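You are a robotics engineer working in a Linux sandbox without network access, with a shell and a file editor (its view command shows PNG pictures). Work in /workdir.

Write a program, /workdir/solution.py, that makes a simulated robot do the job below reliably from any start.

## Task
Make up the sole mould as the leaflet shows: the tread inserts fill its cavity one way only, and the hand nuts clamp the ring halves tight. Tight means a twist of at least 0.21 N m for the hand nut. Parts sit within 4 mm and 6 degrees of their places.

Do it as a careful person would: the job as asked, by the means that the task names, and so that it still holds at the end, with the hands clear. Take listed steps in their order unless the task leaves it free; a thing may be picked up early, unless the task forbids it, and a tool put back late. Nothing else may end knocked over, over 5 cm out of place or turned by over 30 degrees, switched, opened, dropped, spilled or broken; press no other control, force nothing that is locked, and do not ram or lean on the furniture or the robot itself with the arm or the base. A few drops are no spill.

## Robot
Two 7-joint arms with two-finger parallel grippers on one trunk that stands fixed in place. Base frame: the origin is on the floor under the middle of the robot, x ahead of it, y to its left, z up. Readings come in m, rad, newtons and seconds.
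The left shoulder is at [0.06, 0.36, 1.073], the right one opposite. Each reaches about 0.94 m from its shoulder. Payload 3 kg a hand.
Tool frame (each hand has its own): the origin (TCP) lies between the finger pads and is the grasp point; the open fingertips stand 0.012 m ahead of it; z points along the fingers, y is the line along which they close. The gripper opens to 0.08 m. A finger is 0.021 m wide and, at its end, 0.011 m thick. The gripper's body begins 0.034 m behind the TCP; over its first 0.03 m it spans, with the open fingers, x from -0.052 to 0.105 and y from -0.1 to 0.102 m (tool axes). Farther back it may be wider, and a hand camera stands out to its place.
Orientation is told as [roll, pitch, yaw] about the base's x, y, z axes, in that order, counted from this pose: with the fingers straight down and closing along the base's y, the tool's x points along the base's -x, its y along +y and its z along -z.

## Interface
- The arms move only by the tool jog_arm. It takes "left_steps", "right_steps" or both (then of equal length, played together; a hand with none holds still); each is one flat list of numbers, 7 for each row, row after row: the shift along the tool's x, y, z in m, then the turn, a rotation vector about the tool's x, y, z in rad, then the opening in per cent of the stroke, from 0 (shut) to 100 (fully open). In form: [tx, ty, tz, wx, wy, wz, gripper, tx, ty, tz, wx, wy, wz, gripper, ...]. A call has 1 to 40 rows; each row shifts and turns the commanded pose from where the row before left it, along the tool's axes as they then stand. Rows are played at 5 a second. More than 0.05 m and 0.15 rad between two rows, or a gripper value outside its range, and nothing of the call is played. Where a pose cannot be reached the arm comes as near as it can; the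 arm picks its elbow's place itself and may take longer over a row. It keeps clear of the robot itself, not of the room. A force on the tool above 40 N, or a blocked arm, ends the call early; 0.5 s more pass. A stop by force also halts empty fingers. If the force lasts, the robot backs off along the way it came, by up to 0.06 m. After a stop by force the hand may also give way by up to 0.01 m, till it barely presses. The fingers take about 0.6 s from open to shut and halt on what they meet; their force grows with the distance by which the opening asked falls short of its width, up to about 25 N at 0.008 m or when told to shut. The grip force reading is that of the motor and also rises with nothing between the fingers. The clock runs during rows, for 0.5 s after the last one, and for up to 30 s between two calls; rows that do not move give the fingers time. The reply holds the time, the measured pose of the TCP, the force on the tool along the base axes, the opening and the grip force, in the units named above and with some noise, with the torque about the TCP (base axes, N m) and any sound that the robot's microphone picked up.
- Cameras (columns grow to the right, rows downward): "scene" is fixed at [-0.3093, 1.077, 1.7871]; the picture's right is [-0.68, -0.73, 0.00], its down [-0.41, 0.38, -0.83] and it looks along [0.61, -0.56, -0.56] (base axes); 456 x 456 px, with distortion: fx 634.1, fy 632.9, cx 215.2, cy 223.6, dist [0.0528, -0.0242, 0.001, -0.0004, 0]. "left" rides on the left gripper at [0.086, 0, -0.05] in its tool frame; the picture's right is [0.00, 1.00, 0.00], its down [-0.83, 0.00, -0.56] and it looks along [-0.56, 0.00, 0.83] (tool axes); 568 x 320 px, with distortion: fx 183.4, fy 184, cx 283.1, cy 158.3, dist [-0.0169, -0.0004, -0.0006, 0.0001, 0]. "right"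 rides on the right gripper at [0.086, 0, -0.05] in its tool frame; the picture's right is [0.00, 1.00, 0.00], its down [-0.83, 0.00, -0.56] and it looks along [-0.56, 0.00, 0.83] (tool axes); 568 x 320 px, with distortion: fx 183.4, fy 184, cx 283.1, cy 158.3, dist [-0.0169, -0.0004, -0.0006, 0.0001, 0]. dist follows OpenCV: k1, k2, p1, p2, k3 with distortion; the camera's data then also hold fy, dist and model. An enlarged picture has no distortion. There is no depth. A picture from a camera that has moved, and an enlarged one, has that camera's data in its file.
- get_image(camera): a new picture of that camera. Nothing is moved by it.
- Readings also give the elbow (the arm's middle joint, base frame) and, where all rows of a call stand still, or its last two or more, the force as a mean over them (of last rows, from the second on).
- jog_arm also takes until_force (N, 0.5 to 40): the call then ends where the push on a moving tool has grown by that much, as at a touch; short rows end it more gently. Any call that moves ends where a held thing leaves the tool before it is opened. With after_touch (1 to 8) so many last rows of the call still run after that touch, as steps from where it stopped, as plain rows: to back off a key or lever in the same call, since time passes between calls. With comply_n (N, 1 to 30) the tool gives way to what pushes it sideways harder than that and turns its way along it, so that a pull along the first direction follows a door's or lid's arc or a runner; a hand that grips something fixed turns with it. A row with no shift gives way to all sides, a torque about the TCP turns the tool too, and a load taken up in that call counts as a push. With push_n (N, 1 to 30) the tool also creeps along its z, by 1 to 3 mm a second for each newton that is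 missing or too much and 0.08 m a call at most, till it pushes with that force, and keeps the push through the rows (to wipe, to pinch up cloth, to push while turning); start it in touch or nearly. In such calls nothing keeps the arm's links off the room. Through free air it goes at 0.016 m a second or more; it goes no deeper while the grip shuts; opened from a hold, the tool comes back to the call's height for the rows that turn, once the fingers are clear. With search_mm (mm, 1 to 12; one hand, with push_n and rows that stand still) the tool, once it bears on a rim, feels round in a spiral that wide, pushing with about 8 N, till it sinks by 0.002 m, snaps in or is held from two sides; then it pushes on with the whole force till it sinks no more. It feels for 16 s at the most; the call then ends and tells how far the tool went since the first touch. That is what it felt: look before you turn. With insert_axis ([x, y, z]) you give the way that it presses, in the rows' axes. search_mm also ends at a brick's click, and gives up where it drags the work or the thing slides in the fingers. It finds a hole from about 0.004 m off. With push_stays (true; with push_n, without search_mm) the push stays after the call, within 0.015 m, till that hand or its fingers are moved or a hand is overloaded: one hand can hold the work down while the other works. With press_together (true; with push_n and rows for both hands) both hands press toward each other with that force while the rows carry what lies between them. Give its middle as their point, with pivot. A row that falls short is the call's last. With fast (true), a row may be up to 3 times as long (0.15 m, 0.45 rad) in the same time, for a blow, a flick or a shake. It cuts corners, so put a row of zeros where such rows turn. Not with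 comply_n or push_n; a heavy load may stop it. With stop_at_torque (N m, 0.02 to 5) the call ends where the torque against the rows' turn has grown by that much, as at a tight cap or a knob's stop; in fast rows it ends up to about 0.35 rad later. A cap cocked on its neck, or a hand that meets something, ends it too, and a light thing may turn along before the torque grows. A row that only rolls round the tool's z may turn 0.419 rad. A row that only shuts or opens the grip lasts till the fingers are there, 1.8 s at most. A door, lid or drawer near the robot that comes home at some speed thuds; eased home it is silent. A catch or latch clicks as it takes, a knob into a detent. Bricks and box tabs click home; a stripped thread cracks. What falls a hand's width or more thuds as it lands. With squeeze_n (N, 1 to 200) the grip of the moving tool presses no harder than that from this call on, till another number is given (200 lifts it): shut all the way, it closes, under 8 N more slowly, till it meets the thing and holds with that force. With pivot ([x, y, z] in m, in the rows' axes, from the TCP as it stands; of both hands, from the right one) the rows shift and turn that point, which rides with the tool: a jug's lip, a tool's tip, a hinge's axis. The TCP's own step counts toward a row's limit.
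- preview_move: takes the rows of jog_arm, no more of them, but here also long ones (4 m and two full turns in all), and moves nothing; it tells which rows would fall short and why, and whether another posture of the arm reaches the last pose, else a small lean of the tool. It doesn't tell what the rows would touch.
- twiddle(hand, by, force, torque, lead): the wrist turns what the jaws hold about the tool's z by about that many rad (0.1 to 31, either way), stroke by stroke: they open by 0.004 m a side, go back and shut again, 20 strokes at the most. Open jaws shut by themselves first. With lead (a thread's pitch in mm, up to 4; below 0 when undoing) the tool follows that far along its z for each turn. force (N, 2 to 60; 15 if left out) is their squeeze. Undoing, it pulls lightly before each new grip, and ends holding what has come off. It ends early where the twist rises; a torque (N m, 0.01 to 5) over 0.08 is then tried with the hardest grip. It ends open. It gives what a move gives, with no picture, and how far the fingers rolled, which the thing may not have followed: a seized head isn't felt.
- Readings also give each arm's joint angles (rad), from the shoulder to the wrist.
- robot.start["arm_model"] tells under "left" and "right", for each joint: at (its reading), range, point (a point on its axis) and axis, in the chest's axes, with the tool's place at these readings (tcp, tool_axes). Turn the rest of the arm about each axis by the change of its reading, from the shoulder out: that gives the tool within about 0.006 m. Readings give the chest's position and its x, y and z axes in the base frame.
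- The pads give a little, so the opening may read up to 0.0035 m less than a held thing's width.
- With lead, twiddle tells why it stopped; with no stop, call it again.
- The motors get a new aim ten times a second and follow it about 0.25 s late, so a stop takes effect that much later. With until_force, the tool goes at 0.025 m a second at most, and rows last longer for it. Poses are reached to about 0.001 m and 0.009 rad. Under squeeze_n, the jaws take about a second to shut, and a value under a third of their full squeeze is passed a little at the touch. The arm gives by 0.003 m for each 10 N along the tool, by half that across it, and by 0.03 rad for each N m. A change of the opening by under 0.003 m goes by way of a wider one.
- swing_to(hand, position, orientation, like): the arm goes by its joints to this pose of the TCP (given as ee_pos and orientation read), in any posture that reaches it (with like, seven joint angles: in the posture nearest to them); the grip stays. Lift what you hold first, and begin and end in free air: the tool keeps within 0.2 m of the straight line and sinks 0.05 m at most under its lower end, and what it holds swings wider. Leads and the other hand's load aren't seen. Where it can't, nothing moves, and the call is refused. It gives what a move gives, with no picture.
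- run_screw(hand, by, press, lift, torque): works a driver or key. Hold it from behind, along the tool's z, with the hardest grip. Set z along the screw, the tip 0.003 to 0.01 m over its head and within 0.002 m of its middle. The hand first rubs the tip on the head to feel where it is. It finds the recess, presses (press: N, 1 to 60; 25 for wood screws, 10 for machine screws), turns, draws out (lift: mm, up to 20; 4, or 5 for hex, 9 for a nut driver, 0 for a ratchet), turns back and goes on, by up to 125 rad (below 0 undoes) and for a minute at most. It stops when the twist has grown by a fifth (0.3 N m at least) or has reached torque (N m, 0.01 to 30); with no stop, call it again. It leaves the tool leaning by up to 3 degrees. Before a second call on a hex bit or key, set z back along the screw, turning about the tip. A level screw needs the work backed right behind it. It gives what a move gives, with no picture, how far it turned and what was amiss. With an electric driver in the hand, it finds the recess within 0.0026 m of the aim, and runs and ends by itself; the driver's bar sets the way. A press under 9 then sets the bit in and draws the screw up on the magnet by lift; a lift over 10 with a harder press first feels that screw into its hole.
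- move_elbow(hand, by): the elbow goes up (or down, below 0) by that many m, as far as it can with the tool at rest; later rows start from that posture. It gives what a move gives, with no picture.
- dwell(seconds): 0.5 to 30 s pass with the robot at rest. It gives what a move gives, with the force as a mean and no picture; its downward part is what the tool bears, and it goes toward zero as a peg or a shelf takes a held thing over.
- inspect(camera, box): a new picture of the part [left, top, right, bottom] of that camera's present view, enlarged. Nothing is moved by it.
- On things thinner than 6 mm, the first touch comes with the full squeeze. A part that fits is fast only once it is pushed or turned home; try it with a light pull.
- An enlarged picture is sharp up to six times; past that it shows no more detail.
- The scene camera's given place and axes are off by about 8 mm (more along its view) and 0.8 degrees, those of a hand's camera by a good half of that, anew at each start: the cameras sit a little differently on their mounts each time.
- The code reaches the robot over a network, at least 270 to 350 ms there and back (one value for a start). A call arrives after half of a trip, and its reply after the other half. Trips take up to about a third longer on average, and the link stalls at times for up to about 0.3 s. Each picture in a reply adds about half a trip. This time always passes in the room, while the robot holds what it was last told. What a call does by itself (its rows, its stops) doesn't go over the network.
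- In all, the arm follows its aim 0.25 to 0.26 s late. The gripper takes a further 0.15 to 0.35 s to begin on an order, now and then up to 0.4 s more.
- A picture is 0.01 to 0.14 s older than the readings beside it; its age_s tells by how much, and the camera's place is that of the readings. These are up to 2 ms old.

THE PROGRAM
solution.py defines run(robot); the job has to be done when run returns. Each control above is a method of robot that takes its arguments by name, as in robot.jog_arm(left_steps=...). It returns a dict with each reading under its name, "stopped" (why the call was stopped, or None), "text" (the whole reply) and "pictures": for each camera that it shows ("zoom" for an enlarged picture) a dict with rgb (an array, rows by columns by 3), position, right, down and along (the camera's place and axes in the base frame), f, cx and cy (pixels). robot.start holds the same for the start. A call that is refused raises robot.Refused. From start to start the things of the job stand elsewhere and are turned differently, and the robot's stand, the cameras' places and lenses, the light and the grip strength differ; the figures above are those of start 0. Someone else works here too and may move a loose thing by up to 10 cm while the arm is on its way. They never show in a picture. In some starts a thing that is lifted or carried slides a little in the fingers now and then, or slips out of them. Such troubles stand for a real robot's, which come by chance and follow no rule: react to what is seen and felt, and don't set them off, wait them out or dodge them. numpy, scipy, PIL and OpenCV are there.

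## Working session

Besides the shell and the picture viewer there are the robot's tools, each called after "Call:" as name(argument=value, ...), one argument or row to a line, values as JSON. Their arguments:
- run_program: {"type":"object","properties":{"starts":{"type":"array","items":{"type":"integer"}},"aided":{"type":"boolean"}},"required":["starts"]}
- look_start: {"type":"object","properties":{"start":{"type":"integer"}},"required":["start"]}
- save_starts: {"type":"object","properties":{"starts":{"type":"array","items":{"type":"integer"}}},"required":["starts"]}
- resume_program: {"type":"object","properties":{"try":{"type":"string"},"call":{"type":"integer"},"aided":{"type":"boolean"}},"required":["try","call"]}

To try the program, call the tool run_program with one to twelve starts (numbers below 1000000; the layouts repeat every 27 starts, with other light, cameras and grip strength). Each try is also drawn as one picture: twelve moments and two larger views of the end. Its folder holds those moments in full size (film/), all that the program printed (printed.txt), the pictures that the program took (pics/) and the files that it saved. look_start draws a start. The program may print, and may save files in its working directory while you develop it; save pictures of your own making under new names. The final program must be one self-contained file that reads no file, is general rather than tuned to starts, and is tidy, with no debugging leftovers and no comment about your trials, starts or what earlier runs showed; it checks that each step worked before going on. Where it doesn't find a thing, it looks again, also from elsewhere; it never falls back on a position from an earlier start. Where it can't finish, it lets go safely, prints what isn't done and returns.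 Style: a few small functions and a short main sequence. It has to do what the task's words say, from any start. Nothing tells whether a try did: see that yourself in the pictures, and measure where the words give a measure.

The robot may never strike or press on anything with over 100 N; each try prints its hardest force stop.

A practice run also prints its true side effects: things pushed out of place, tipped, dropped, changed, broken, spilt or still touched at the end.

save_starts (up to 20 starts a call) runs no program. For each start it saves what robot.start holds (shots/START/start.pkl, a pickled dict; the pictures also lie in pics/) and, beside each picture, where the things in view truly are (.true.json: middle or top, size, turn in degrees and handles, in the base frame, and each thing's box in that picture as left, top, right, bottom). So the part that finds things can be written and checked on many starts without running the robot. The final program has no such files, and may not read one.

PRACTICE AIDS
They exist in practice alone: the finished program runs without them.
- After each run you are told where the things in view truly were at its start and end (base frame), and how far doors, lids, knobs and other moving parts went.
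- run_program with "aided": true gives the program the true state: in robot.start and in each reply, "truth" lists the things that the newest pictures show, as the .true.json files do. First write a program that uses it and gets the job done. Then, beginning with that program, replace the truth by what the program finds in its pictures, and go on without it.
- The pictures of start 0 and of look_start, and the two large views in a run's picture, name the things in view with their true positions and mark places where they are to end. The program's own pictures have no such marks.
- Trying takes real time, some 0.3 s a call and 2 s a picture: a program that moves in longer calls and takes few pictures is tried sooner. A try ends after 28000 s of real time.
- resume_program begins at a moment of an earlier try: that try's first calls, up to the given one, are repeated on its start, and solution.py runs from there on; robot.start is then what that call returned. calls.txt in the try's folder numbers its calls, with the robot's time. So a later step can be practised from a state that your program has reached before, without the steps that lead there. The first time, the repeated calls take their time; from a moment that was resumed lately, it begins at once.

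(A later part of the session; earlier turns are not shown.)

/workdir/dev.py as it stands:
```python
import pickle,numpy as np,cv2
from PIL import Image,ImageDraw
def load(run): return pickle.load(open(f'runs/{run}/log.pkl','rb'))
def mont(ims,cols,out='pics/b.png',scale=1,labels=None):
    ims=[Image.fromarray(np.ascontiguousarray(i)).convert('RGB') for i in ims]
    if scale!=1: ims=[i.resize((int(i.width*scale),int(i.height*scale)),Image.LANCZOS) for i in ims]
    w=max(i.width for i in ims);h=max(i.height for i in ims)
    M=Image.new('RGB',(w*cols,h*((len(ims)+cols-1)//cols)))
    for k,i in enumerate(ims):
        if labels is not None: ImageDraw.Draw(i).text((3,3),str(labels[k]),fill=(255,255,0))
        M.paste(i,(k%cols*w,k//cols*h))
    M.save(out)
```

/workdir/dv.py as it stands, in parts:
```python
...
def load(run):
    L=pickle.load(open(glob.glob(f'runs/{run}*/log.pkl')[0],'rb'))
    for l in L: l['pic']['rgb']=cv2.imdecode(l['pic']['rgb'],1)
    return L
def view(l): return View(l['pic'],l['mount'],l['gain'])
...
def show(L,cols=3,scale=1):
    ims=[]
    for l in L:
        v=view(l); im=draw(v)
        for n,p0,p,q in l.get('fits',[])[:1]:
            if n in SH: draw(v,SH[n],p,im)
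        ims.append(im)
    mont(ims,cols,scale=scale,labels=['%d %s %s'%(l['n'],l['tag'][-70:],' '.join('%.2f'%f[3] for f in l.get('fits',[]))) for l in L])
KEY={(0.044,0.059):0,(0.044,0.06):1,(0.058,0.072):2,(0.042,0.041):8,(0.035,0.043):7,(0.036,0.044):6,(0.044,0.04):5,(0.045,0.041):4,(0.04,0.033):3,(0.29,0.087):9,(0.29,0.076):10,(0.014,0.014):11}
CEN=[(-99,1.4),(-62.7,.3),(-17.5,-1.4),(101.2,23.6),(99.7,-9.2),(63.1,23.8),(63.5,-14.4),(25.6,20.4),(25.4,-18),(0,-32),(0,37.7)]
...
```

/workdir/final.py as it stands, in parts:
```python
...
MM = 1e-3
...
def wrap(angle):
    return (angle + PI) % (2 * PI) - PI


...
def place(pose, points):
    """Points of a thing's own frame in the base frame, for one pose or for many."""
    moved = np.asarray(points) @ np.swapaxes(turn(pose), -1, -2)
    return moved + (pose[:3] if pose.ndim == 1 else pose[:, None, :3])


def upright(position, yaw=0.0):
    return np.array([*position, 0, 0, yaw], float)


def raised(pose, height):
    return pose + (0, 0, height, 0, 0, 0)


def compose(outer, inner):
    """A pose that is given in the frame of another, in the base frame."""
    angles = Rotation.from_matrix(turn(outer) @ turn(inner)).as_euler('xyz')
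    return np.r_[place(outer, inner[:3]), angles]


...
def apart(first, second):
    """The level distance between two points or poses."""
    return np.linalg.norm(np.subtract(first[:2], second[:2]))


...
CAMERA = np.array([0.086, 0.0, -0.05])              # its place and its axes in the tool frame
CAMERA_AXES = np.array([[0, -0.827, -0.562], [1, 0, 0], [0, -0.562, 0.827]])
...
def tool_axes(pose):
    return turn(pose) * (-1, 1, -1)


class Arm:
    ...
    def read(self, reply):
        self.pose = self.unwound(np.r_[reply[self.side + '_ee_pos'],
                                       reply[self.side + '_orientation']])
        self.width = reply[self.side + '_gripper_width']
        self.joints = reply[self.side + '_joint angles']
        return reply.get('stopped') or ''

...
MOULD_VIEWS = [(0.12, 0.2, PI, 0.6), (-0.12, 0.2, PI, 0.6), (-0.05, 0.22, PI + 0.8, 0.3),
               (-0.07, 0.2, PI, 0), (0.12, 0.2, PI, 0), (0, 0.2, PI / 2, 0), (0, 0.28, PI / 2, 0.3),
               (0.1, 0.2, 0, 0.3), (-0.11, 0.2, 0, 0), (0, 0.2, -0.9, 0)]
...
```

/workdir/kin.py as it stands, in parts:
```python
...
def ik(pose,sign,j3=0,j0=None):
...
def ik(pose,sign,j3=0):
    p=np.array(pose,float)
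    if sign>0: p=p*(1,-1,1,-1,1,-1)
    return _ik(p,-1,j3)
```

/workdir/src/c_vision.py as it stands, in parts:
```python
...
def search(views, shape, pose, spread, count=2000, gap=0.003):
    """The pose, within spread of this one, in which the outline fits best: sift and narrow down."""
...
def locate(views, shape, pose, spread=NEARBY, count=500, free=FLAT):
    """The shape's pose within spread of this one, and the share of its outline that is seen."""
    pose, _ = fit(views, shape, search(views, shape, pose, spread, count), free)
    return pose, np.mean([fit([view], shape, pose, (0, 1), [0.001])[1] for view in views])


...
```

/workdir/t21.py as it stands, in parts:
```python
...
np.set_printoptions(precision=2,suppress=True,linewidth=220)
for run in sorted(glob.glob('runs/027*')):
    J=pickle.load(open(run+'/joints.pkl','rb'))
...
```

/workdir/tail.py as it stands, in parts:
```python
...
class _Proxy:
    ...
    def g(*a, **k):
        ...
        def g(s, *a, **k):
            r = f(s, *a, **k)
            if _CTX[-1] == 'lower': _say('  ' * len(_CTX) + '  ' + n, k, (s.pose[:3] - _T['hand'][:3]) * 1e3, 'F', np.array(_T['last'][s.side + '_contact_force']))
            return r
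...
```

View /workdir/pics/b.png

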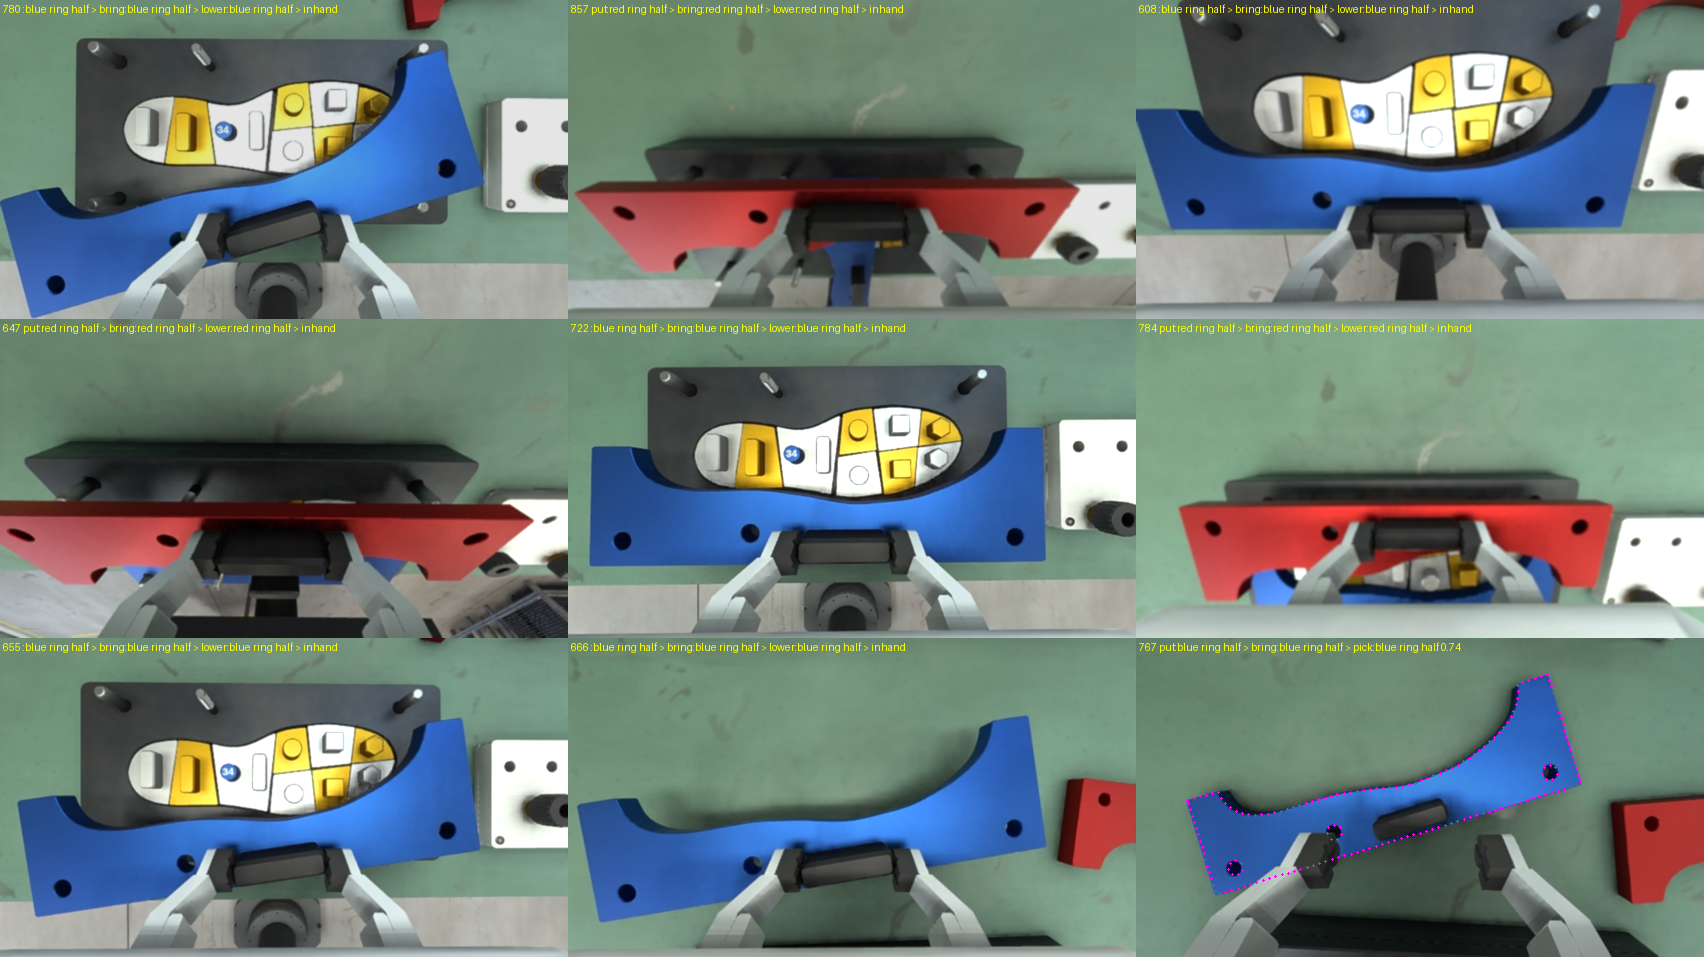

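```bash
cd /workdir && cat > t23.py <<'EOF'
from dv import *
S=[]
for r in sorted(glob.glob('runs/027*')):
    L=load(r[5:]+'/..' if 0 else r[5:]) if 0 else None
    L=pickle.load(open(r+'/log.pkl','rb'))
    for l in L:
        if 'inhand' not in l['tag']: continue
        l['pic']['rgb']=cv2.imdecode(l['pic']['rgb'],1)
        part=BLUE_RING if 'blue' in l['tag'] else RED_RING
        seat=compose(l['mould'],upright(np.multiply(part.seat,MM)))
        if apart(seat,l['pose'])>0.03: continue
        v=view(l); g=raised(seat,part.depth+0.006); t=time.process_time()
        p,q=locate([v],part,g,(0.005,0.005,0.005,0.15,0.03,0.35),6000,range(6))
        i=9 if part is BLUE_RING else 10
        tr=[(x['centre'],x['yaw'],x['tilt']) for x in l['truth'] if KEY.get(tuple(x['size'][:2]))==i]
        c=place(p,np.r_[np.subtract(CEN[i],part.seat[:2]),15]*MM)
        print(r[9:],l['n'],part.colour,'lean %.1f'%l['pose'][4],(p[:3]-g[:3])*1e3,np.degrees(wrap(p[3:]-g[3:])),'q %.2f'%q,(c-tr[0][0])*1e3 if tr else '',tr[0][1:] if tr else '','%.1fs'%(time.process_time()-t))
EOF
python3 t23.py
```

```text
start10 645 blue lean 0.6 [0.68 1.08 1.22] [-0.83 -0.45 -0.17] q 0.86 [ 0.7   0.84 -0.32] (-90.0, 1) 3.1s
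start10 685 red lean 0.0 [ 1.18  3.16 -2.5 ] [-0.14 -0.12  0.29] q 0.61 [-1.54  2.04  0.52] (-90.0, 0) 2.6s
start11 608 blue lean 0.4 [ 1.25  0.68 -0.43] [-0.82  0.11  0.07] q 0.80 [ 0.27 -0.31 -0.82] (-90.0, 0) 0.7s
start11 647 red lean -0.0 [-0.58 -2.18  1.4 ] [-0.01 -0.32  0.56] q 0.66 [-0.31 -0.65  0.33] (-90.0, 1) 0.6s
start12 780 blue lean 0.6 [ 0.54  0.21 -0.92] [-0.89 -0.05 16.84] q 0.76 [ 2.93 -0.16 -0.38] (-73.0, 1) 1.1s
start12 857 red lean 0.2 [ 0.63 -0.04  7.93] [ 3.28 -0.05  0.18] q 0.69 [-0.41  1.06  0.56] (-90.0, 4) 0.6s
start12 913 red lean 0.2 [2.55 1.39 7.96] [ 9.3   0.42 -2.64] q 0.65 [-2.03  0.63  1.11] (-93.0, 10) 0.7s
start12 1007 red lean 0.1 [0.97 2.33 6.65] [-0.49  0.24  0.  ] q 0.64 [-0.08  1.43  0.91] (-90.0, 0) 0.5s
start12 1063 red lean 0.1 [-0.5   1.42  0.57] [-0.59 -0.11  0.3 ] q 0.67 [-0.6   1.49  0.78] (-90.0, 0) 0.7s
start13 877 red lean 0.1 [-1.66  1.5  -0.13] [ 0.16  0.15 -0.05] q 0.69 [-0.72  0.82 -0.16] (-90.0, 1) 0.5s
start14 638 blue lean 0.2 [ 1.7  -0.18 -1.95] [-0.45 -0.18 -0.26] q 0.80 [ 1.82  0.76 -1.23] (-90.0, 0) 0.6s
start14 677 red lean 0.2 [ 0.12  0.98 -0.21] [-0.86 -0.    0.12] q 0.71 [-1.   -0.15  0.13] (-90.0, 0) 0.5s
start2 653 blue lean 0.3 [ 0.38  0.81 -0.34] [-0.64 -0.14  0.06] q 0.77 [ 2.21  0.81 -0.7 ] (-90.0, 0) 0.7s
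start2 692 red lean 0.2 [-0.7   0.44 -1.68] [-0.05 -0.12 -0.01] q 0.73 [-0.19  1.26 -1.69] (-90.0, 1) 0.6s
start3 928 blue lean 0.4 [ 1.98 -0.55 -1.74] [-0.12  0.04 -0.37] q 0.84 [ 1.94  0.93 -0.79] (-90.0, 0) 1.1s
start3 967 red lean 0.4 [ 0.69  0.2  -1.14] [-0.1  -0.15 -0.24] q 0.87 [ 0.86  1.16 -0.13] (-90.0, 0) 1.0s
start7 1293 blue lean 0.2 [-0.73 -0.81 -0.44] [ 0.14 -0.29  0.01] q 0.73 [-0.32 -0.34 -0.44] (-90.0, 1) 3.0s
start7 1332 red lean 0.1 [2.06 3.11 2.62] [-0.48 -0.46 -0.1 ] q 0.70 [ 0.84  2.04 -0.31] (-90.0, 0) 0.7s
start8 655 blue lean 0.6 [-0.43  0.78  0.17] [-0.17 -0.55  8.21] q 0.85 [-0.58  0.81 -0.07] (-82.0, 1) 1.1s
start8 703 blue lean 0.6 [ 1.61  0.99 -0.18] [-0.34 -0.27  8.4 ] q 0.85 [ 0.46  1.04 -0.43] (-81.0, 0) 1.4s
start8 763 blue lean 0.6 [-2.21 -0.65  0.38] [-0.86 -0.44  8.74] q 0.80 [-0.35  0.62  1.83] (-81.0, 1) 1.0s
start8 804 blue lean -0.0 [-0.32  0.53 -0.52] [-1.55  0.01  0.01] q 0.67 [-0.64  0.44 -0.31] (-90.0, 1) 1.3s
start8 835 red lean 0.2 [-1.47 -0.43 -1.88] [-1.06 -0.16 -0.1 ] q 0.68 [ 0.97 -0.3  -0.49] (-90.0, 0) 0.6s
start9 722 blue lean 0.6 [-0.29 -1.24 -0.15] [-1.01  0.52 -0.15] q 0.80 [-0.28 -1.2  -0.53] (-90.0, 1) 0.7s
start9 784 red lean 0.4 [-0.92 -0.64  0.6 ] [-0.42 -0.23 -0.04] q 0.74 [ 1.87 -0.55  1.71] (-90.0, 0) 0.7s
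```

```bash
cd /workdir && cat > t24.py <<'EOF'
import glob,re,numpy as np,collections
D=collections.defaultdict(list)
for f in sorted(glob.glob('runs/027*/trace.txt')):
    L=open(f).read().split('\n')
    for a,b in zip(L,L[1:]):
        m=re.search(r'sits:(.*?) True',b)
        if m and 'locate' in a:
            v=[float(x) for x in re.findall(r'-?\d+\.\d+',a.split('(')[1])]
            D[m.group(1)].append('%s:%.1f/%.0f'%(f.split('start')[1].split('/')[0],np.hypot(v[0],v[1]),v[5]))
for k in D: print(k,' '.join(D[k]))
EOF
python3 t24.py; grep -v "^$" runs/027_start7/trace.txt | cut -c1-200 | sed -n 50,125p
```

```text
heel tip insert 10:1.0/-0 11:0.9/-0 12:1.4/-0 13:1.0/-1 14:2.1/1 2:1.3/-1 3:0.3/-1 7:1.1/-0 8:0.8/-0 9:0.3/-0
heel insert 10:1.8/-0 11:0.2/-1 12:1.1/-0 13:0.8/-1 14:2.0/-0 2:0.6/-0 3:1.0/-0 7:2.3/-0 8:1.2/-0 9:0.4/-1
waist insert 10:1.0/-0 11:1.2/-0 12:0.7/-1 13:1.1/-0 14:2.2/-0 2:0.7/-1 3:0.7/-1 7:0.9/-0 8:1.1/-1 9:2.9/-0
far toe insert 10:2.4/0 11:1.3/1 12:1.0/-0 13:1.9/0 14:2.2/1 2:1.2/0 3:1.9/1 7:1.1/0 8:1.2/1 9:1.0/0
near toe insert 10:0.7/-0 11:0.5/-0 12:0.6/1 13:1.3/0 14:0.9/0 2:0.4/-0 3:0.4/-1 7:1.2/0 8:0.7/-0 9:1.0/0
far tread insert 10:2.1/1 11:3.3/1 12:0.6/0 13:1.7/0 14:1.2/1 2:1.1/1 3:2.3/1 7:4.7/2 8:0.5/-0 9:0.8/-0
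near tread insert 10:0.8/0 11:0.2/1 12:1.9/-1 13:1.8/-0 14:0.6/1 2:0.8/1 3:1.8/0 7:1.5/0 8:3.8/0 9:0.8/1
far ball insert 10:0.6/0 11:1.5/1 12:1.3/2 13:1.6/0 14:1.9/-0 2:2.7/1 3:0.4/0 7:2.8/0 8:2.1/1 9:0.4/0
near ball insert 10:2.1/0 11:1.9/1 12:2.6/-0 13:1.3/0 14:1.3/-2 2:0.8/-0 3:1.1/-0 7:0.6/1 8:0.4/0 9:1.0/2
size plug 10:0.7/0 11:0.6/0 12:0.6/0 13:2.3/0 14:0.9/0 2:0.9/0 3:0.6/0 7:1.8/0 8:1.5/0 9:1.2/0
guide pillar 10:0.7/0 10:1.4/0 10:1.3/0 10:1.6/0 11:0.4/0 11:0.4/0 11:2.1/0 11:1.7/0 12:0.8/0 12:0.6/0 12:1.3/0 12:0.9/0 13:0.8/0 13:1.3/0 13:0.8/0 13:1.8/0 14:0.7/0 14:1.0/0 14:0.4/0 14:1.5/0 2:0.7/0 2:0.2/0 2:0.5/0 2:1.2/0 3:1.3/0 3:1.6/0 7:0.9/0 8:1.0/0 8:0.9/0 8:1.5/0 8:0.5/0 9:0.6/0 9:0.8/0 9:1.7/0 9:0.7/0
blue ring half 10:0.9/-0 11:1.5/-0 14:1.5/-0 2:1.0/-0 3:1.6/-1 7:0.7/-0 8:1.8/-0 9:1.6/0
red ring half 10:2.4/0 11:1.6/0 12:1.7/-0 13:1.1/-0 14:2.5/-0 2:1.0/-0 3:3.9/-4 7:3.3/-0 8:1.9/-0 9:1.4/0
 290   524           locate far tread insert (-0.8 -0.2 0.0 | 0.0 0.0 0.0) q 0.85
 295   535         pick:far tread insert TROUBLE it slipped out of the fingers (808.2 270.0 780.4 | 0.1 -0.1 -202.3) w 0.0
 307   552    SLIP [('tread insert', [0.805, 0.272, 0.75], 163.0, 0)]
 313   560         locate far tread insert (-0.3 -4.6 -0.4 | -33.3 -3.1 -3.9) q 0.28
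 313   560       sits:far tread insert False [([0.805, 0.272, 0.75], 163.0, 0)]
 319   570         look_near:far tread insert (806.7 270.1 740.0 | 0.0 0.0 163.2) [([0.805, 0.272, 0.75], 163.0, 0)]
 319   570       find:far tread insert (806.7 270.1 740.0 | 0.0 0.0 163.2) [([0.805, 0.272, 0.75], 163.0, 0)]
 322   593           locate far tread insert (-0.9 0.2 0.0 | 0.0 0.0 -0.4) q 0.73
 327   605         pick:far tread insert grip (1.3 -0.0 22.0 | 0.0 0.0 0.0) short 2.5 w 14.4 askew 0.00
 329   608    !! stopped in row 9 (left hand): the held thing left the tool; the commanded pose is now the measured one
 329   608         lower:far tread insert TROUBLE it slipped out of the fingers (765.2 112.1 845.7 | 0.5 -0.5 -146.3) w 0.2
 340   621    SLIP []
 346   628         locate far tread insert (-0.2 -4.0 2.7 | 4.3 -6.5 -1.1) q 0.21
 346   628       sits:far tread insert False [([0.784, 0.209, 0.75], -176.0, 0)]
 352   636         look_near:far tread insert None [([0.784, 0.209, 0.75], -176.0, 0)]
 356   658         examine_plate:far tread insert 0.53 0.21 0.27 0.20 0.91
 357   658         examine_plate:far tread insert 0.96 0.22 0.30 0.17 0.61
 357   658       find:far tread insert (785.0 207.0 740.0 | 0.0 0.0 -175.6) [([0.784, 0.209, 0.75], -176.0, 0)]
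 360   670           locate far tread insert (0.7 0.3 0.0 | 0.0 0.0 -0.2) q 0.80
 365   682         pick:far tread insert grip (-1.9 0.0 23.9 | 0.0 0.0 0.0) short 4.4 w 14.4 askew 0.00
 383   711    !! the left tool went since the first touch: [-0.0055, 0.0076, -0.0012]
 401   737       bring:far tread insert TROUBLE it did not go in, and is back where it was (787.8 207.3 819.6 | 0.0 0.3 -175.6) w 20.3
 409   748         locate far tread insert (-1.0 0.1 2.1 | -13.6 -0.3 0.2) q 0.22
 409   748       sits:far tread insert False [([0.785, 0.208, 0.75], -175.0, 0)]
 415   757         look_near:far tread insert (785.8 205.6 740.0 | 0.0 0.0 -175.1) [([0.785, 0.208, 0.75], -175.0, 0)]
 415   757       find:far tread insert (785.8 205.6 740.0 | 0.0 0.0 -175.1) [([0.785, 0.208, 0.75], -175.0, 0)]
 418   781           locate far tread insert (0.8 -0.1 0.0 | 0.0 0.0 -0.3) q 0.69
 423   793         pick:far tread insert grip (2.0 0.0 25.5 | 0.0 0.0 0.0) short 6.0 w 14.4 askew 0.00
 437   821    !! the left tool went since the first touch: [-0.0044, 0.0041, -0.0087]
 437   821    !! stopped in row 12 (left hand): it sank and bears again, or is held from two sides; the commanded pose is now the measured one
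 446   833         locate far tread insert (-3.9 2.7 -1.0 | 0.2 0.4 2.5) q 0.95
 446   833       sits:far tread insert True [([0.71, -0.061, 0.77], -88.0, 0)]
 446   833     put:far tread insert DONE
 450   840         examine_plate:near tread insert 0.53
 451   840         examine_plate:near tread insert 0.86 0.30 0.30 0.59
 451   840       find:near tread insert (737.5 445.6 740.0 | 0.0 0.0 -70.9) [([0.737, 0.446, 0.75], -71.0, 0)]
 454   849           locate near tread insert (1.4 -0.7 0.0 | 0.0 0.0 -0.6) q 0.83
 459   861         pick:near tread insert grip (-1.6 0.0 22.9 | 0.0 0.0 0.0) short 3.4 w 14.6 askew 0.00
 477   904    !! the left tool went since the first touch: [-0.0005, -0.0026, 0.0002]
 495   933       bring:near tread insert TROUBLE it did not go in, and is back where it was (739.6 444.4 818.1 | -0.1 -0.1 -71.4) w 20.7
 503   945         locate near tread insert (-1.5 2.6 -0.7 | -9.2 13.7 -2.9) q 0.27
 503   945       sits:near tread insert False [([0.738, 0.447, 0.75], -71.0, 0)]
 509   956         look_near:near tread insert (739.1 445.8 740.0 | 0.0 0.0 -70.9) [([0.738, 0.447, 0.75], -71.0, 0)]
 509   956       find:near tread insert (739.1 445.8 740.0 | 0.0 0.0 -70.9) [([0.738, 0.447, 0.75], -71.0, 0)]
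 512   980           locate near tread insert (-0.6 0.3 0.0 | 0.0 0.0 -0.6) q 0.77
 517   993         pick:near tread insert grip (1.4 0.0 23.6 | 0.0 0.0 0.0) short 4.1 w 14.8 askew 0.00
 527  1028    !! the left tool went since the first touch: [-0.0005, -0.0027, 0.0001]
 537  1047       bring:near tread insert TROUBLE it did not go in, and is back where it was (739.9 440.7 817.7 | 0.0 -0.2 -71.6) w 20.7
 545  1059         locate near tread insert (9.9 2.0 -4.1 | 5.4 11.9 8.9) q 0.22
 545  1059       sits:near tread insert False [([0.739, 0.446, 0.75], -71.0, 0)]
 551  1070         look_near:near tread insert (740.1 445.3 740.0 | 0.0 0.0 -71.4) [([0.739, 0.446, 0.75], -71.0, 0)]
 551  1070       find:near tread insert (740.1 445.3 740.0 | 0.0 0.0 -71.4) [([0.739, 0.446, 0.75], -71.0, 0)]
 554  1094           locate near tread insert (0.2 0.8 0.0 | 0.0 0.0 -0.2) q 0.78
 559  1106         pick:near tread insert grip (-0.8 0.0 22.7 | 0.0 0.0 0.0) short 3.2 w 14.6 askew 0.00
 577  1139    !! the left tool went since the first touch: [-0.0013, -0.0001, -0.0086]
 577  1139    !! stopped in row 12 (left hand): it sank and bears again, or is held from two sides; the commanded pose is now the measured one
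 586  1151         locate near tread insert (1.4 -0.4 -2.1 | -0.6 0.0 0.3) q 0.95
 586  1151       sits:near tread insert True [([0.675, -0.063, 0.77], -90.0, 0)]
 586  1151     put:near tread insert DONE
 590  1158         examine_plate:far ball insert 0.92 0.19 0.19 0.51
 590  1158       find:far ball insert (603.0 186.1 740.0 | 0.0 0.0 -13.5) [([0.601, 0.187, 0.75], -14.0, 0)]
 593  1166           locate far ball insert (-2.7 -1.7 0.0 | 0.0 0.0 -0.6) q 0.78
 598  1178         pick:far ball insert grip (1.7 0.0 22.4 | 0.0 0.0 0.0) short 2.9 w 16.0 askew 0.00
 623  1213         locate far ball insert (1.5 -2.4 0.4 | -0.1 0.1 0.5) q 0.88
 623  1213       sits:far ball insert True [([0.712, -0.027, 0.77], -89.0, 0)]
 623  1213     put:far ball insert DONE
 627  1219         examine_plate:near ball insert 0.91 0.23 0.27 0.30 0.55
 627  1219       find:near ball insert (828.9 424.8 740.0 | 0.0 0.0 10.0) [([0.829, 0.427, 0.75], 10.0, 0)]
 630  1229           locate near ball insert (1.2 0.9 0.0 | 0.0 0.0 -0.3) q 0.75
 635  1242         pick:near ball insert grip (0.4 -0.0 22.2 | 0.0 0.0 -0.0) short 2.7 w 15.5 askew 0.00
 652  1270         locate near ball insert (0.4 0.4 0.3 | 0.1 0.1 0.6) q 0.82
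 652  1270       sits:near ball insert True [([0.672, -0.025, 0.77], -89.0, 0)]
 652  1270     put:near ball insert DONE
 657  1284       locate waist insert (0.5 1.9 0.0 | 0.0 0.0 -0.4) q 0.88
 657  1284     plug_seat (690.4 30.9 760.0 | 0.0 0.0 -90.6)
 667  1298           locate size plug (-7.1 -1.5 0.0 | 0.0 0.0 0.0) q 1.00
```

```bash
cd /workdir && cat > t25.py <<'EOF'
from dv import *
for r in ('027_start3','027_start7'):
    L=load(r)
    for l in L:
        t=[(x['centre'],x['yaw'],x['tilt']) for x in (l['truth'] or []) if x['name']=='guide pillar' and x['tilt']>20]
        if t and 'dist' in l['pic'] and l['n']<900+400*(r[-1]=='7'): print(r,l['n'],l['tag'][-40:],l['pose'][:3],t)
EOF
python3 t25.py | cut -c1-260 | head -30
```

```text
027_start3 499 put:guide pillar > find:guide pillar [ 0.62 -0.31  0.9 ] [([0.717, -0.175, 0.749], -90.0, 75), ([0.761, -0.193, 0.745], -53.0, 90)]
027_start3 543 put:guide pillar > find:guide pillar [ 0.62 -0.31  0.9 ] [([0.717, -0.175, 0.749], -90.0, 75), ([0.761, -0.193, 0.745], -53.0, 90)]
027_start3 592 put:guide pillar > find:guide pillar [ 0.62 -0.31  0.9 ] [([0.718, -0.173, 0.749], -80.0, 76), ([0.761, -0.193, 0.745], -53.0, 90), ([0.726, -0.201, 0.745], 4.0, 90)]
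027_start3 611 put:guide pillar > find:guide pillar [ 0.76 -0.28  0.9 ] [([0.718, -0.173, 0.749], -80.0, 76), ([0.761, -0.193, 0.745], -53.0, 90), ([0.726, -0.201, 0.745], 4.0, 90)]
027_start3 630 put:guide pillar > find:guide pillar [ 0.67 -0.    0.9 ] [([0.718, -0.173, 0.749], -80.0, 76), ([0.761, -0.193, 0.745], -53.0, 90), ([0.726, -0.201, 0.745], 4.0, 90)]
027_start3 649 put:guide pillar > find:guide pillar [0.78 0.1  0.9 ] [([0.718, -0.173, 0.749], -80.0, 76), ([0.761, -0.193, 0.745], -53.0, 90), ([0.726, -0.201, 0.745], 4.0, 90)]
027_start3 655 put:guide pillar > find:guide pillar [ 0.62 -0.31  0.9 ] [([0.718, -0.173, 0.749], -80.0, 76), ([0.761, -0.193, 0.745], -53.0, 90), ([0.726, -0.201, 0.745], 4.0, 90)]
027_start3 674 put:guide pillar > find:guide pillar [ 0.76 -0.28  0.9 ] [([0.718, -0.173, 0.749], -80.0, 76), ([0.761, -0.193, 0.745], -53.0, 90), ([0.726, -0.201, 0.745], 4.0, 90)]
027_start3 693 put:guide pillar > find:guide pillar [ 0.67 -0.    0.9 ] [([0.718, -0.173, 0.749], -80.0, 76), ([0.761, -0.193, 0.745], -53.0, 90), ([0.726, -0.201, 0.745], 4.0, 90)]
027_start3 712 put:guide pillar > find:guide pillar [0.78 0.1  0.9 ] [([0.718, -0.173, 0.749], -80.0, 76), ([0.761, -0.193, 0.745], -53.0, 90), ([0.726, -0.201, 0.745], 4.0, 90)]
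027_start3 715 put:guide pillar > find:guide pillar [ 0.62 -0.31  0.9 ] [([0.718, -0.173, 0.749], -80.0, 76), ([0.761, -0.193, 0.745], -53.0, 90), ([0.726, -0.201, 0.745], 4.0, 90)]
027_start3 734 put:guide pillar > find:guide pillar [ 0.76 -0.28  0.9 ] [([0.718, -0.173, 0.749], -80.0, 76), ([0.761, -0.193, 0.745], -53.0, 90), ([0.726, -0.201, 0.745], 4.0, 90)]
027_start3 753 put:guide pillar > find:guide pillar [0.68 0.   0.9 ] [([0.718, -0.173, 0.749], -80.0, 76), ([0.761, -0.193, 0.745], -53.0, 90), ([0.726, -0.201, 0.745], 4.0, 90)]
027_start3 772 put:guide pillar > find:guide pillar [0.78 0.1  0.9 ] [([0.718, -0.173, 0.749], -80.0, 76), ([0.761, -0.193, 0.745], -53.0, 90), ([0.726, -0.201, 0.745], 4.0, 90)]
027_start3 778 put:guide pillar > find:guide pillar [ 0.62 -0.31  0.9 ] [([0.718, -0.173, 0.749], -80.0, 76), ([0.761, -0.193, 0.745], -53.0, 90), ([0.726, -0.201, 0.745], 4.0, 90)]
027_start3 797 put:guide pillar > find:guide pillar [ 0.76 -0.28  0.9 ] [([0.718, -0.173, 0.749], -80.0, 76), ([0.761, -0.193, 0.745], -53.0, 90), ([0.726, -0.201, 0.745], 4.0, 90)]
027_start3 816 put:guide pillar > find:guide pillar [0.67 0.   0.9 ] [([0.718, -0.173, 0.749], -80.0, 76), ([0.761, -0.193, 0.745], -53.0, 90), ([0.726, -0.201, 0.745], 4.0, 90)]
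027_start3 835 put:guide pillar > find:guide pillar [0.78 0.1  0.9 ] [([0.718, -0.173, 0.749], -80.0, 76), ([0.761, -0.193, 0.745], -53.0, 90), ([0.726, -0.201, 0.745], 4.0, 90)]
027_start3 838 put:guide pillar > find:guide pillar [ 0.61 -0.31  0.9 ] [([0.718, -0.173, 0.749], -80.0, 76), ([0.761, -0.193, 0.745], -53.0, 90), ([0.726, -0.201, 0.745], 4.0, 90)]
027_start3 857 put:guide pillar > find:guide pillar [ 0.75 -0.28  0.9 ] [([0.718, -0.173, 0.749], -80.0, 76), ([0.761, -0.193, 0.745], -53.0, 90), ([0.726, -0.201, 0.745], 4.0, 90)]
027_start3 876 put:guide pillar > find:guide pillar [0.68 0.   0.9 ] [([0.718, -0.173, 0.749], -80.0, 76), ([0.761, -0.193, 0.745], -53.0, 90), ([0.726, -0.201, 0.745], 4.0, 90)]
027_start3 895 put:guide pillar > find:guide pillar [0.78 0.1  0.9 ] [([0.718, -0.173, 0.749], -80.0, 76), ([0.761, -0.193, 0.745], -53.0, 90), ([0.726, -0.201, 0.745], 4.0, 90)]
027_start7 1041 put:guide pillar > find:guide pillar [ 0.62 -0.31  0.9 ] [([0.712, -0.183, 0.75], -89.0, 72), ([0.755, -0.224, 0.745], 117.0, 90), ([0.736, -0.209, 0.745], 84.0, 90)]
027_start7 1060 put:guide pillar > find:guide pillar [ 0.76 -0.28  0.9 ] [([0.712, -0.183, 0.75], -89.0, 72), ([0.755, -0.224, 0.745], 117.0, 90), ([0.736, -0.209, 0.745], 84.0, 90)]
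027_start7 1079 put:guide pillar > find:guide pillar [0.68 0.   0.9 ] [([0.712, -0.183, 0.75], -89.0, 72), ([0.755, -0.224, 0.745], 117.0, 90), ([0.736, -0.209, 0.745], 84.0, 90)]
027_start7 1098 put:guide pillar > find:guide pillar [0.78 0.1  0.9 ] [([0.712, -0.183, 0.75], -89.0, 72), ([0.755, -0.224, 0.745], 117.0, 90), ([0.736, -0.209, 0.745], 84.0, 90)]
027_start7 1104 put:guide pillar > find:guide pillar [ 0.62 -0.31  0.9 ] [([0.712, -0.183, 0.75], -89.0, 72), ([0.755, -0.224, 0.745], 117.0, 90), ([0.736, -0.209, 0.745], 84.0, 90)]
027_start7 1123 put:guide pillar > find:guide pillar [ 0.75 -0.28  0.9 ] [([0.712, -0.183, 0.75], -89.0, 72), ([0.755, -0.224, 0.745], 117.0, 90), ([0.736, -0.209, 0.745], 84.0, 90)]
027_start7 1142 put:guide pillar > find:guide pillar [0.68 0.   0.9 ] [([0.712, -0.183, 0.75], -89.0, 72), ([0.755, -0.224, 0.745], 117.0, 90), ([0.736, -0.209, 0.745], 84.0, 90)]
027_start7 1145 put:guide pillar > find:guide pillar [0.78 0.1  0.9 ] [([0.712, -0.183, 0.75], -89.0, 72), ([0.755, -0.224, 0.745], 117.0, 90), ([0.736, -0.209, 0.745], 84.0, 90)]
```

```bash
cd /workdir && cat > t25.py <<'EOF'
from dv import *
L=load('027_start3'); S=[l for l in L if l['n'] in (592,611,630)]
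L=load('027_start7'); S+=[l for l in L if l['n'] in (1041,1060,1079)]
show(S,2,1.5)
EOF
python3 t25.py
```

```text
(no output)
```

View /workdir/pics/b.png

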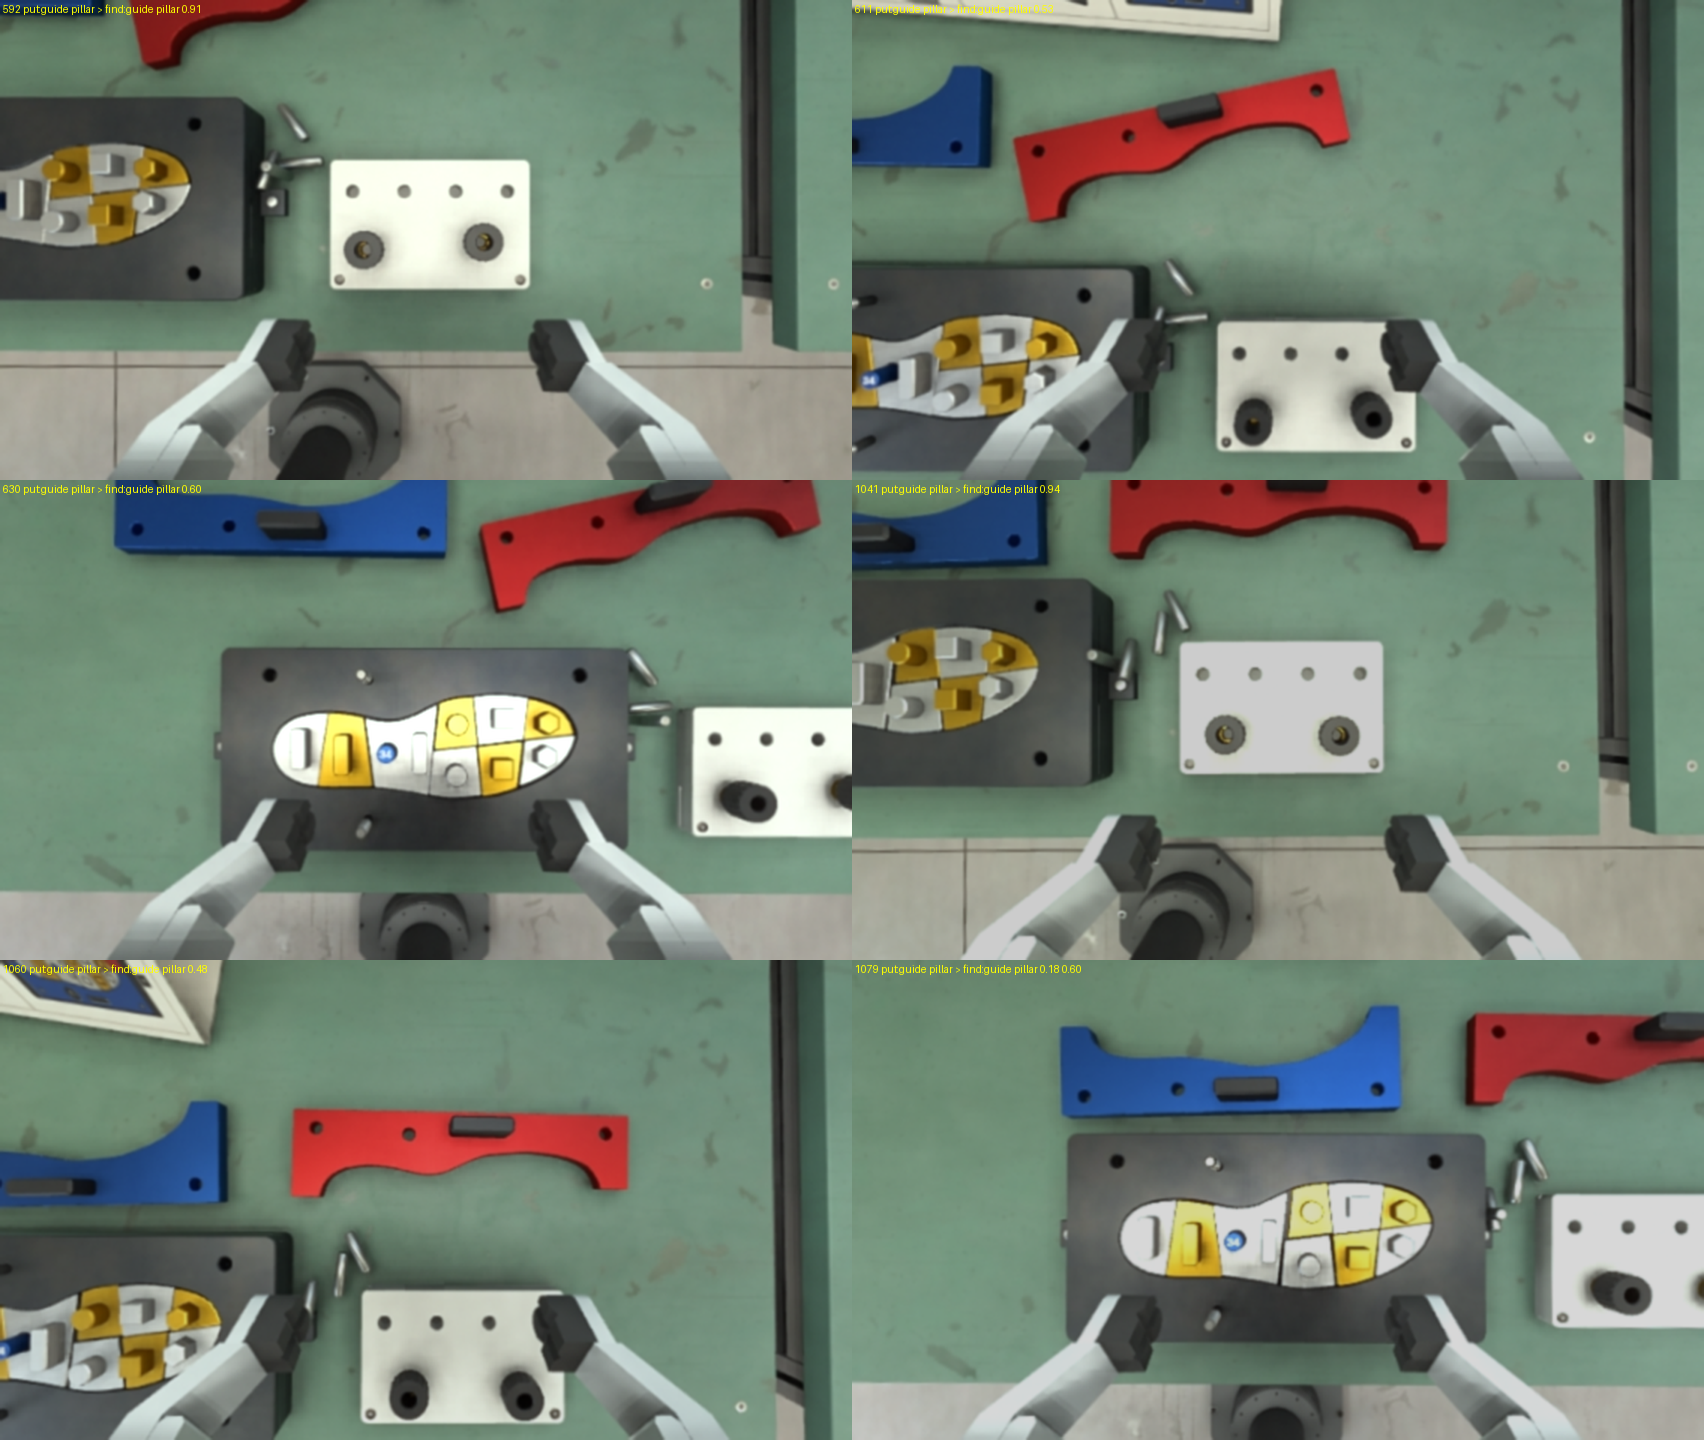

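```bash
cd /workdir && cp -r src old/src_027 && cat > t26.py <<'EOF'
exec(open('final.py').read())
import kin
np.set_printoptions(precision=3,suppress=True,linewidth=200)
for aside,d,yaw,lean in MOULD_VIEWS:
    pose=np.array([0,0,0,0,lean,yaw],float)
    off=-tool_axes(pose)@(CAMERA_AXES[:,2]*d)+(0,-aside,0)
    pose[:3]=off+(0.69,0,0.77)-tool_axes(pose)@CAMERA
    print(off*(1,-1,1),yaw,lean,pose[:3],kin.ik(pose,-1))
EOF
python3 t26.py
```

```text
[-0.001  0.12   0.2  ] 3.141592653589793 0.6 [ 0.647 -0.12   0.88 ] (array([ 0.31 ,  0.448,  0.   ,  2.084, -1.387,  0.176, -1.499]), np.float64(1.4504975101664862e-15))
[-0.001 -0.12   0.2  ] 3.141592653589793 0.6 [0.647 0.12  0.88 ] (array([ 0.706,  0.731,  0.   ,  1.61 , -0.896,  0.488, -1.694]), np.float64(1.061501261985532e-14))
[ 0.045 -0.096  0.21 ] 3.941592653589793 0.3 [0.688 0.048 0.907] (array([ 0.57 ,  0.67 ,  0.   ,  1.615,  0.126,  0.568, -3.468]), np.float64(4.207761682935928e-15))
[ 0.112 -0.07   0.165] 3.141592653589793 0 [0.716 0.07  0.885] (array([ 0.58 ,  1.013,  0.   ,  0.969, -0.   ,  1.159, -2.562]), np.float64(4.647941610119719e-11))
[0.112 0.12  0.165] 3.141592653589793 0 [ 0.716 -0.12   0.885] (array([ 0.351,  0.668,  0.   ,  1.583, -0.   ,  0.89 , -2.791]), np.float64(8.498904477810168e-12))
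[-0.     0.112  0.165] 1.5707963267948966 0 [ 0.69  -0.026  0.885] (array([ 0.487,  0.712,  0.   ,  1.507, -0.   ,  0.923, -1.084]), np.float64(4.120444443794188e-15))
[-0.     0.082  0.268] 1.5707963267948966 0.3 [ 0.69  -0.015  0.965] (array([ 0.567,  0.755,  0.   ,  1.203, -0.258,  1.355, -0.927]), np.float64(5.763288669206319e-13))
[-0.059  0.1    0.191] 0 0.3 [ 0.699 -0.1    0.888] (array([0.358, 0.821, 0.   , 1.265, 0.107, 1.339, 0.319]), np.float64(3.3900716520394243e-15))
[-0.112 -0.11   0.165] 0 0 [0.664 0.11  0.885] (array([ 0.662,  0.908,  0.   ,  1.157, -0.   ,  1.076,  0.662]), np.float64(1.6757588894242722e-15))
[-0.07  -0.088  0.165] -0.9 0 [0.674 0.021 0.885] (array([ 0.555,  0.742, -0.   ,  1.453,  0.   ,  0.946,  1.455]), np.float64(1.7353847300535849e-15))
```

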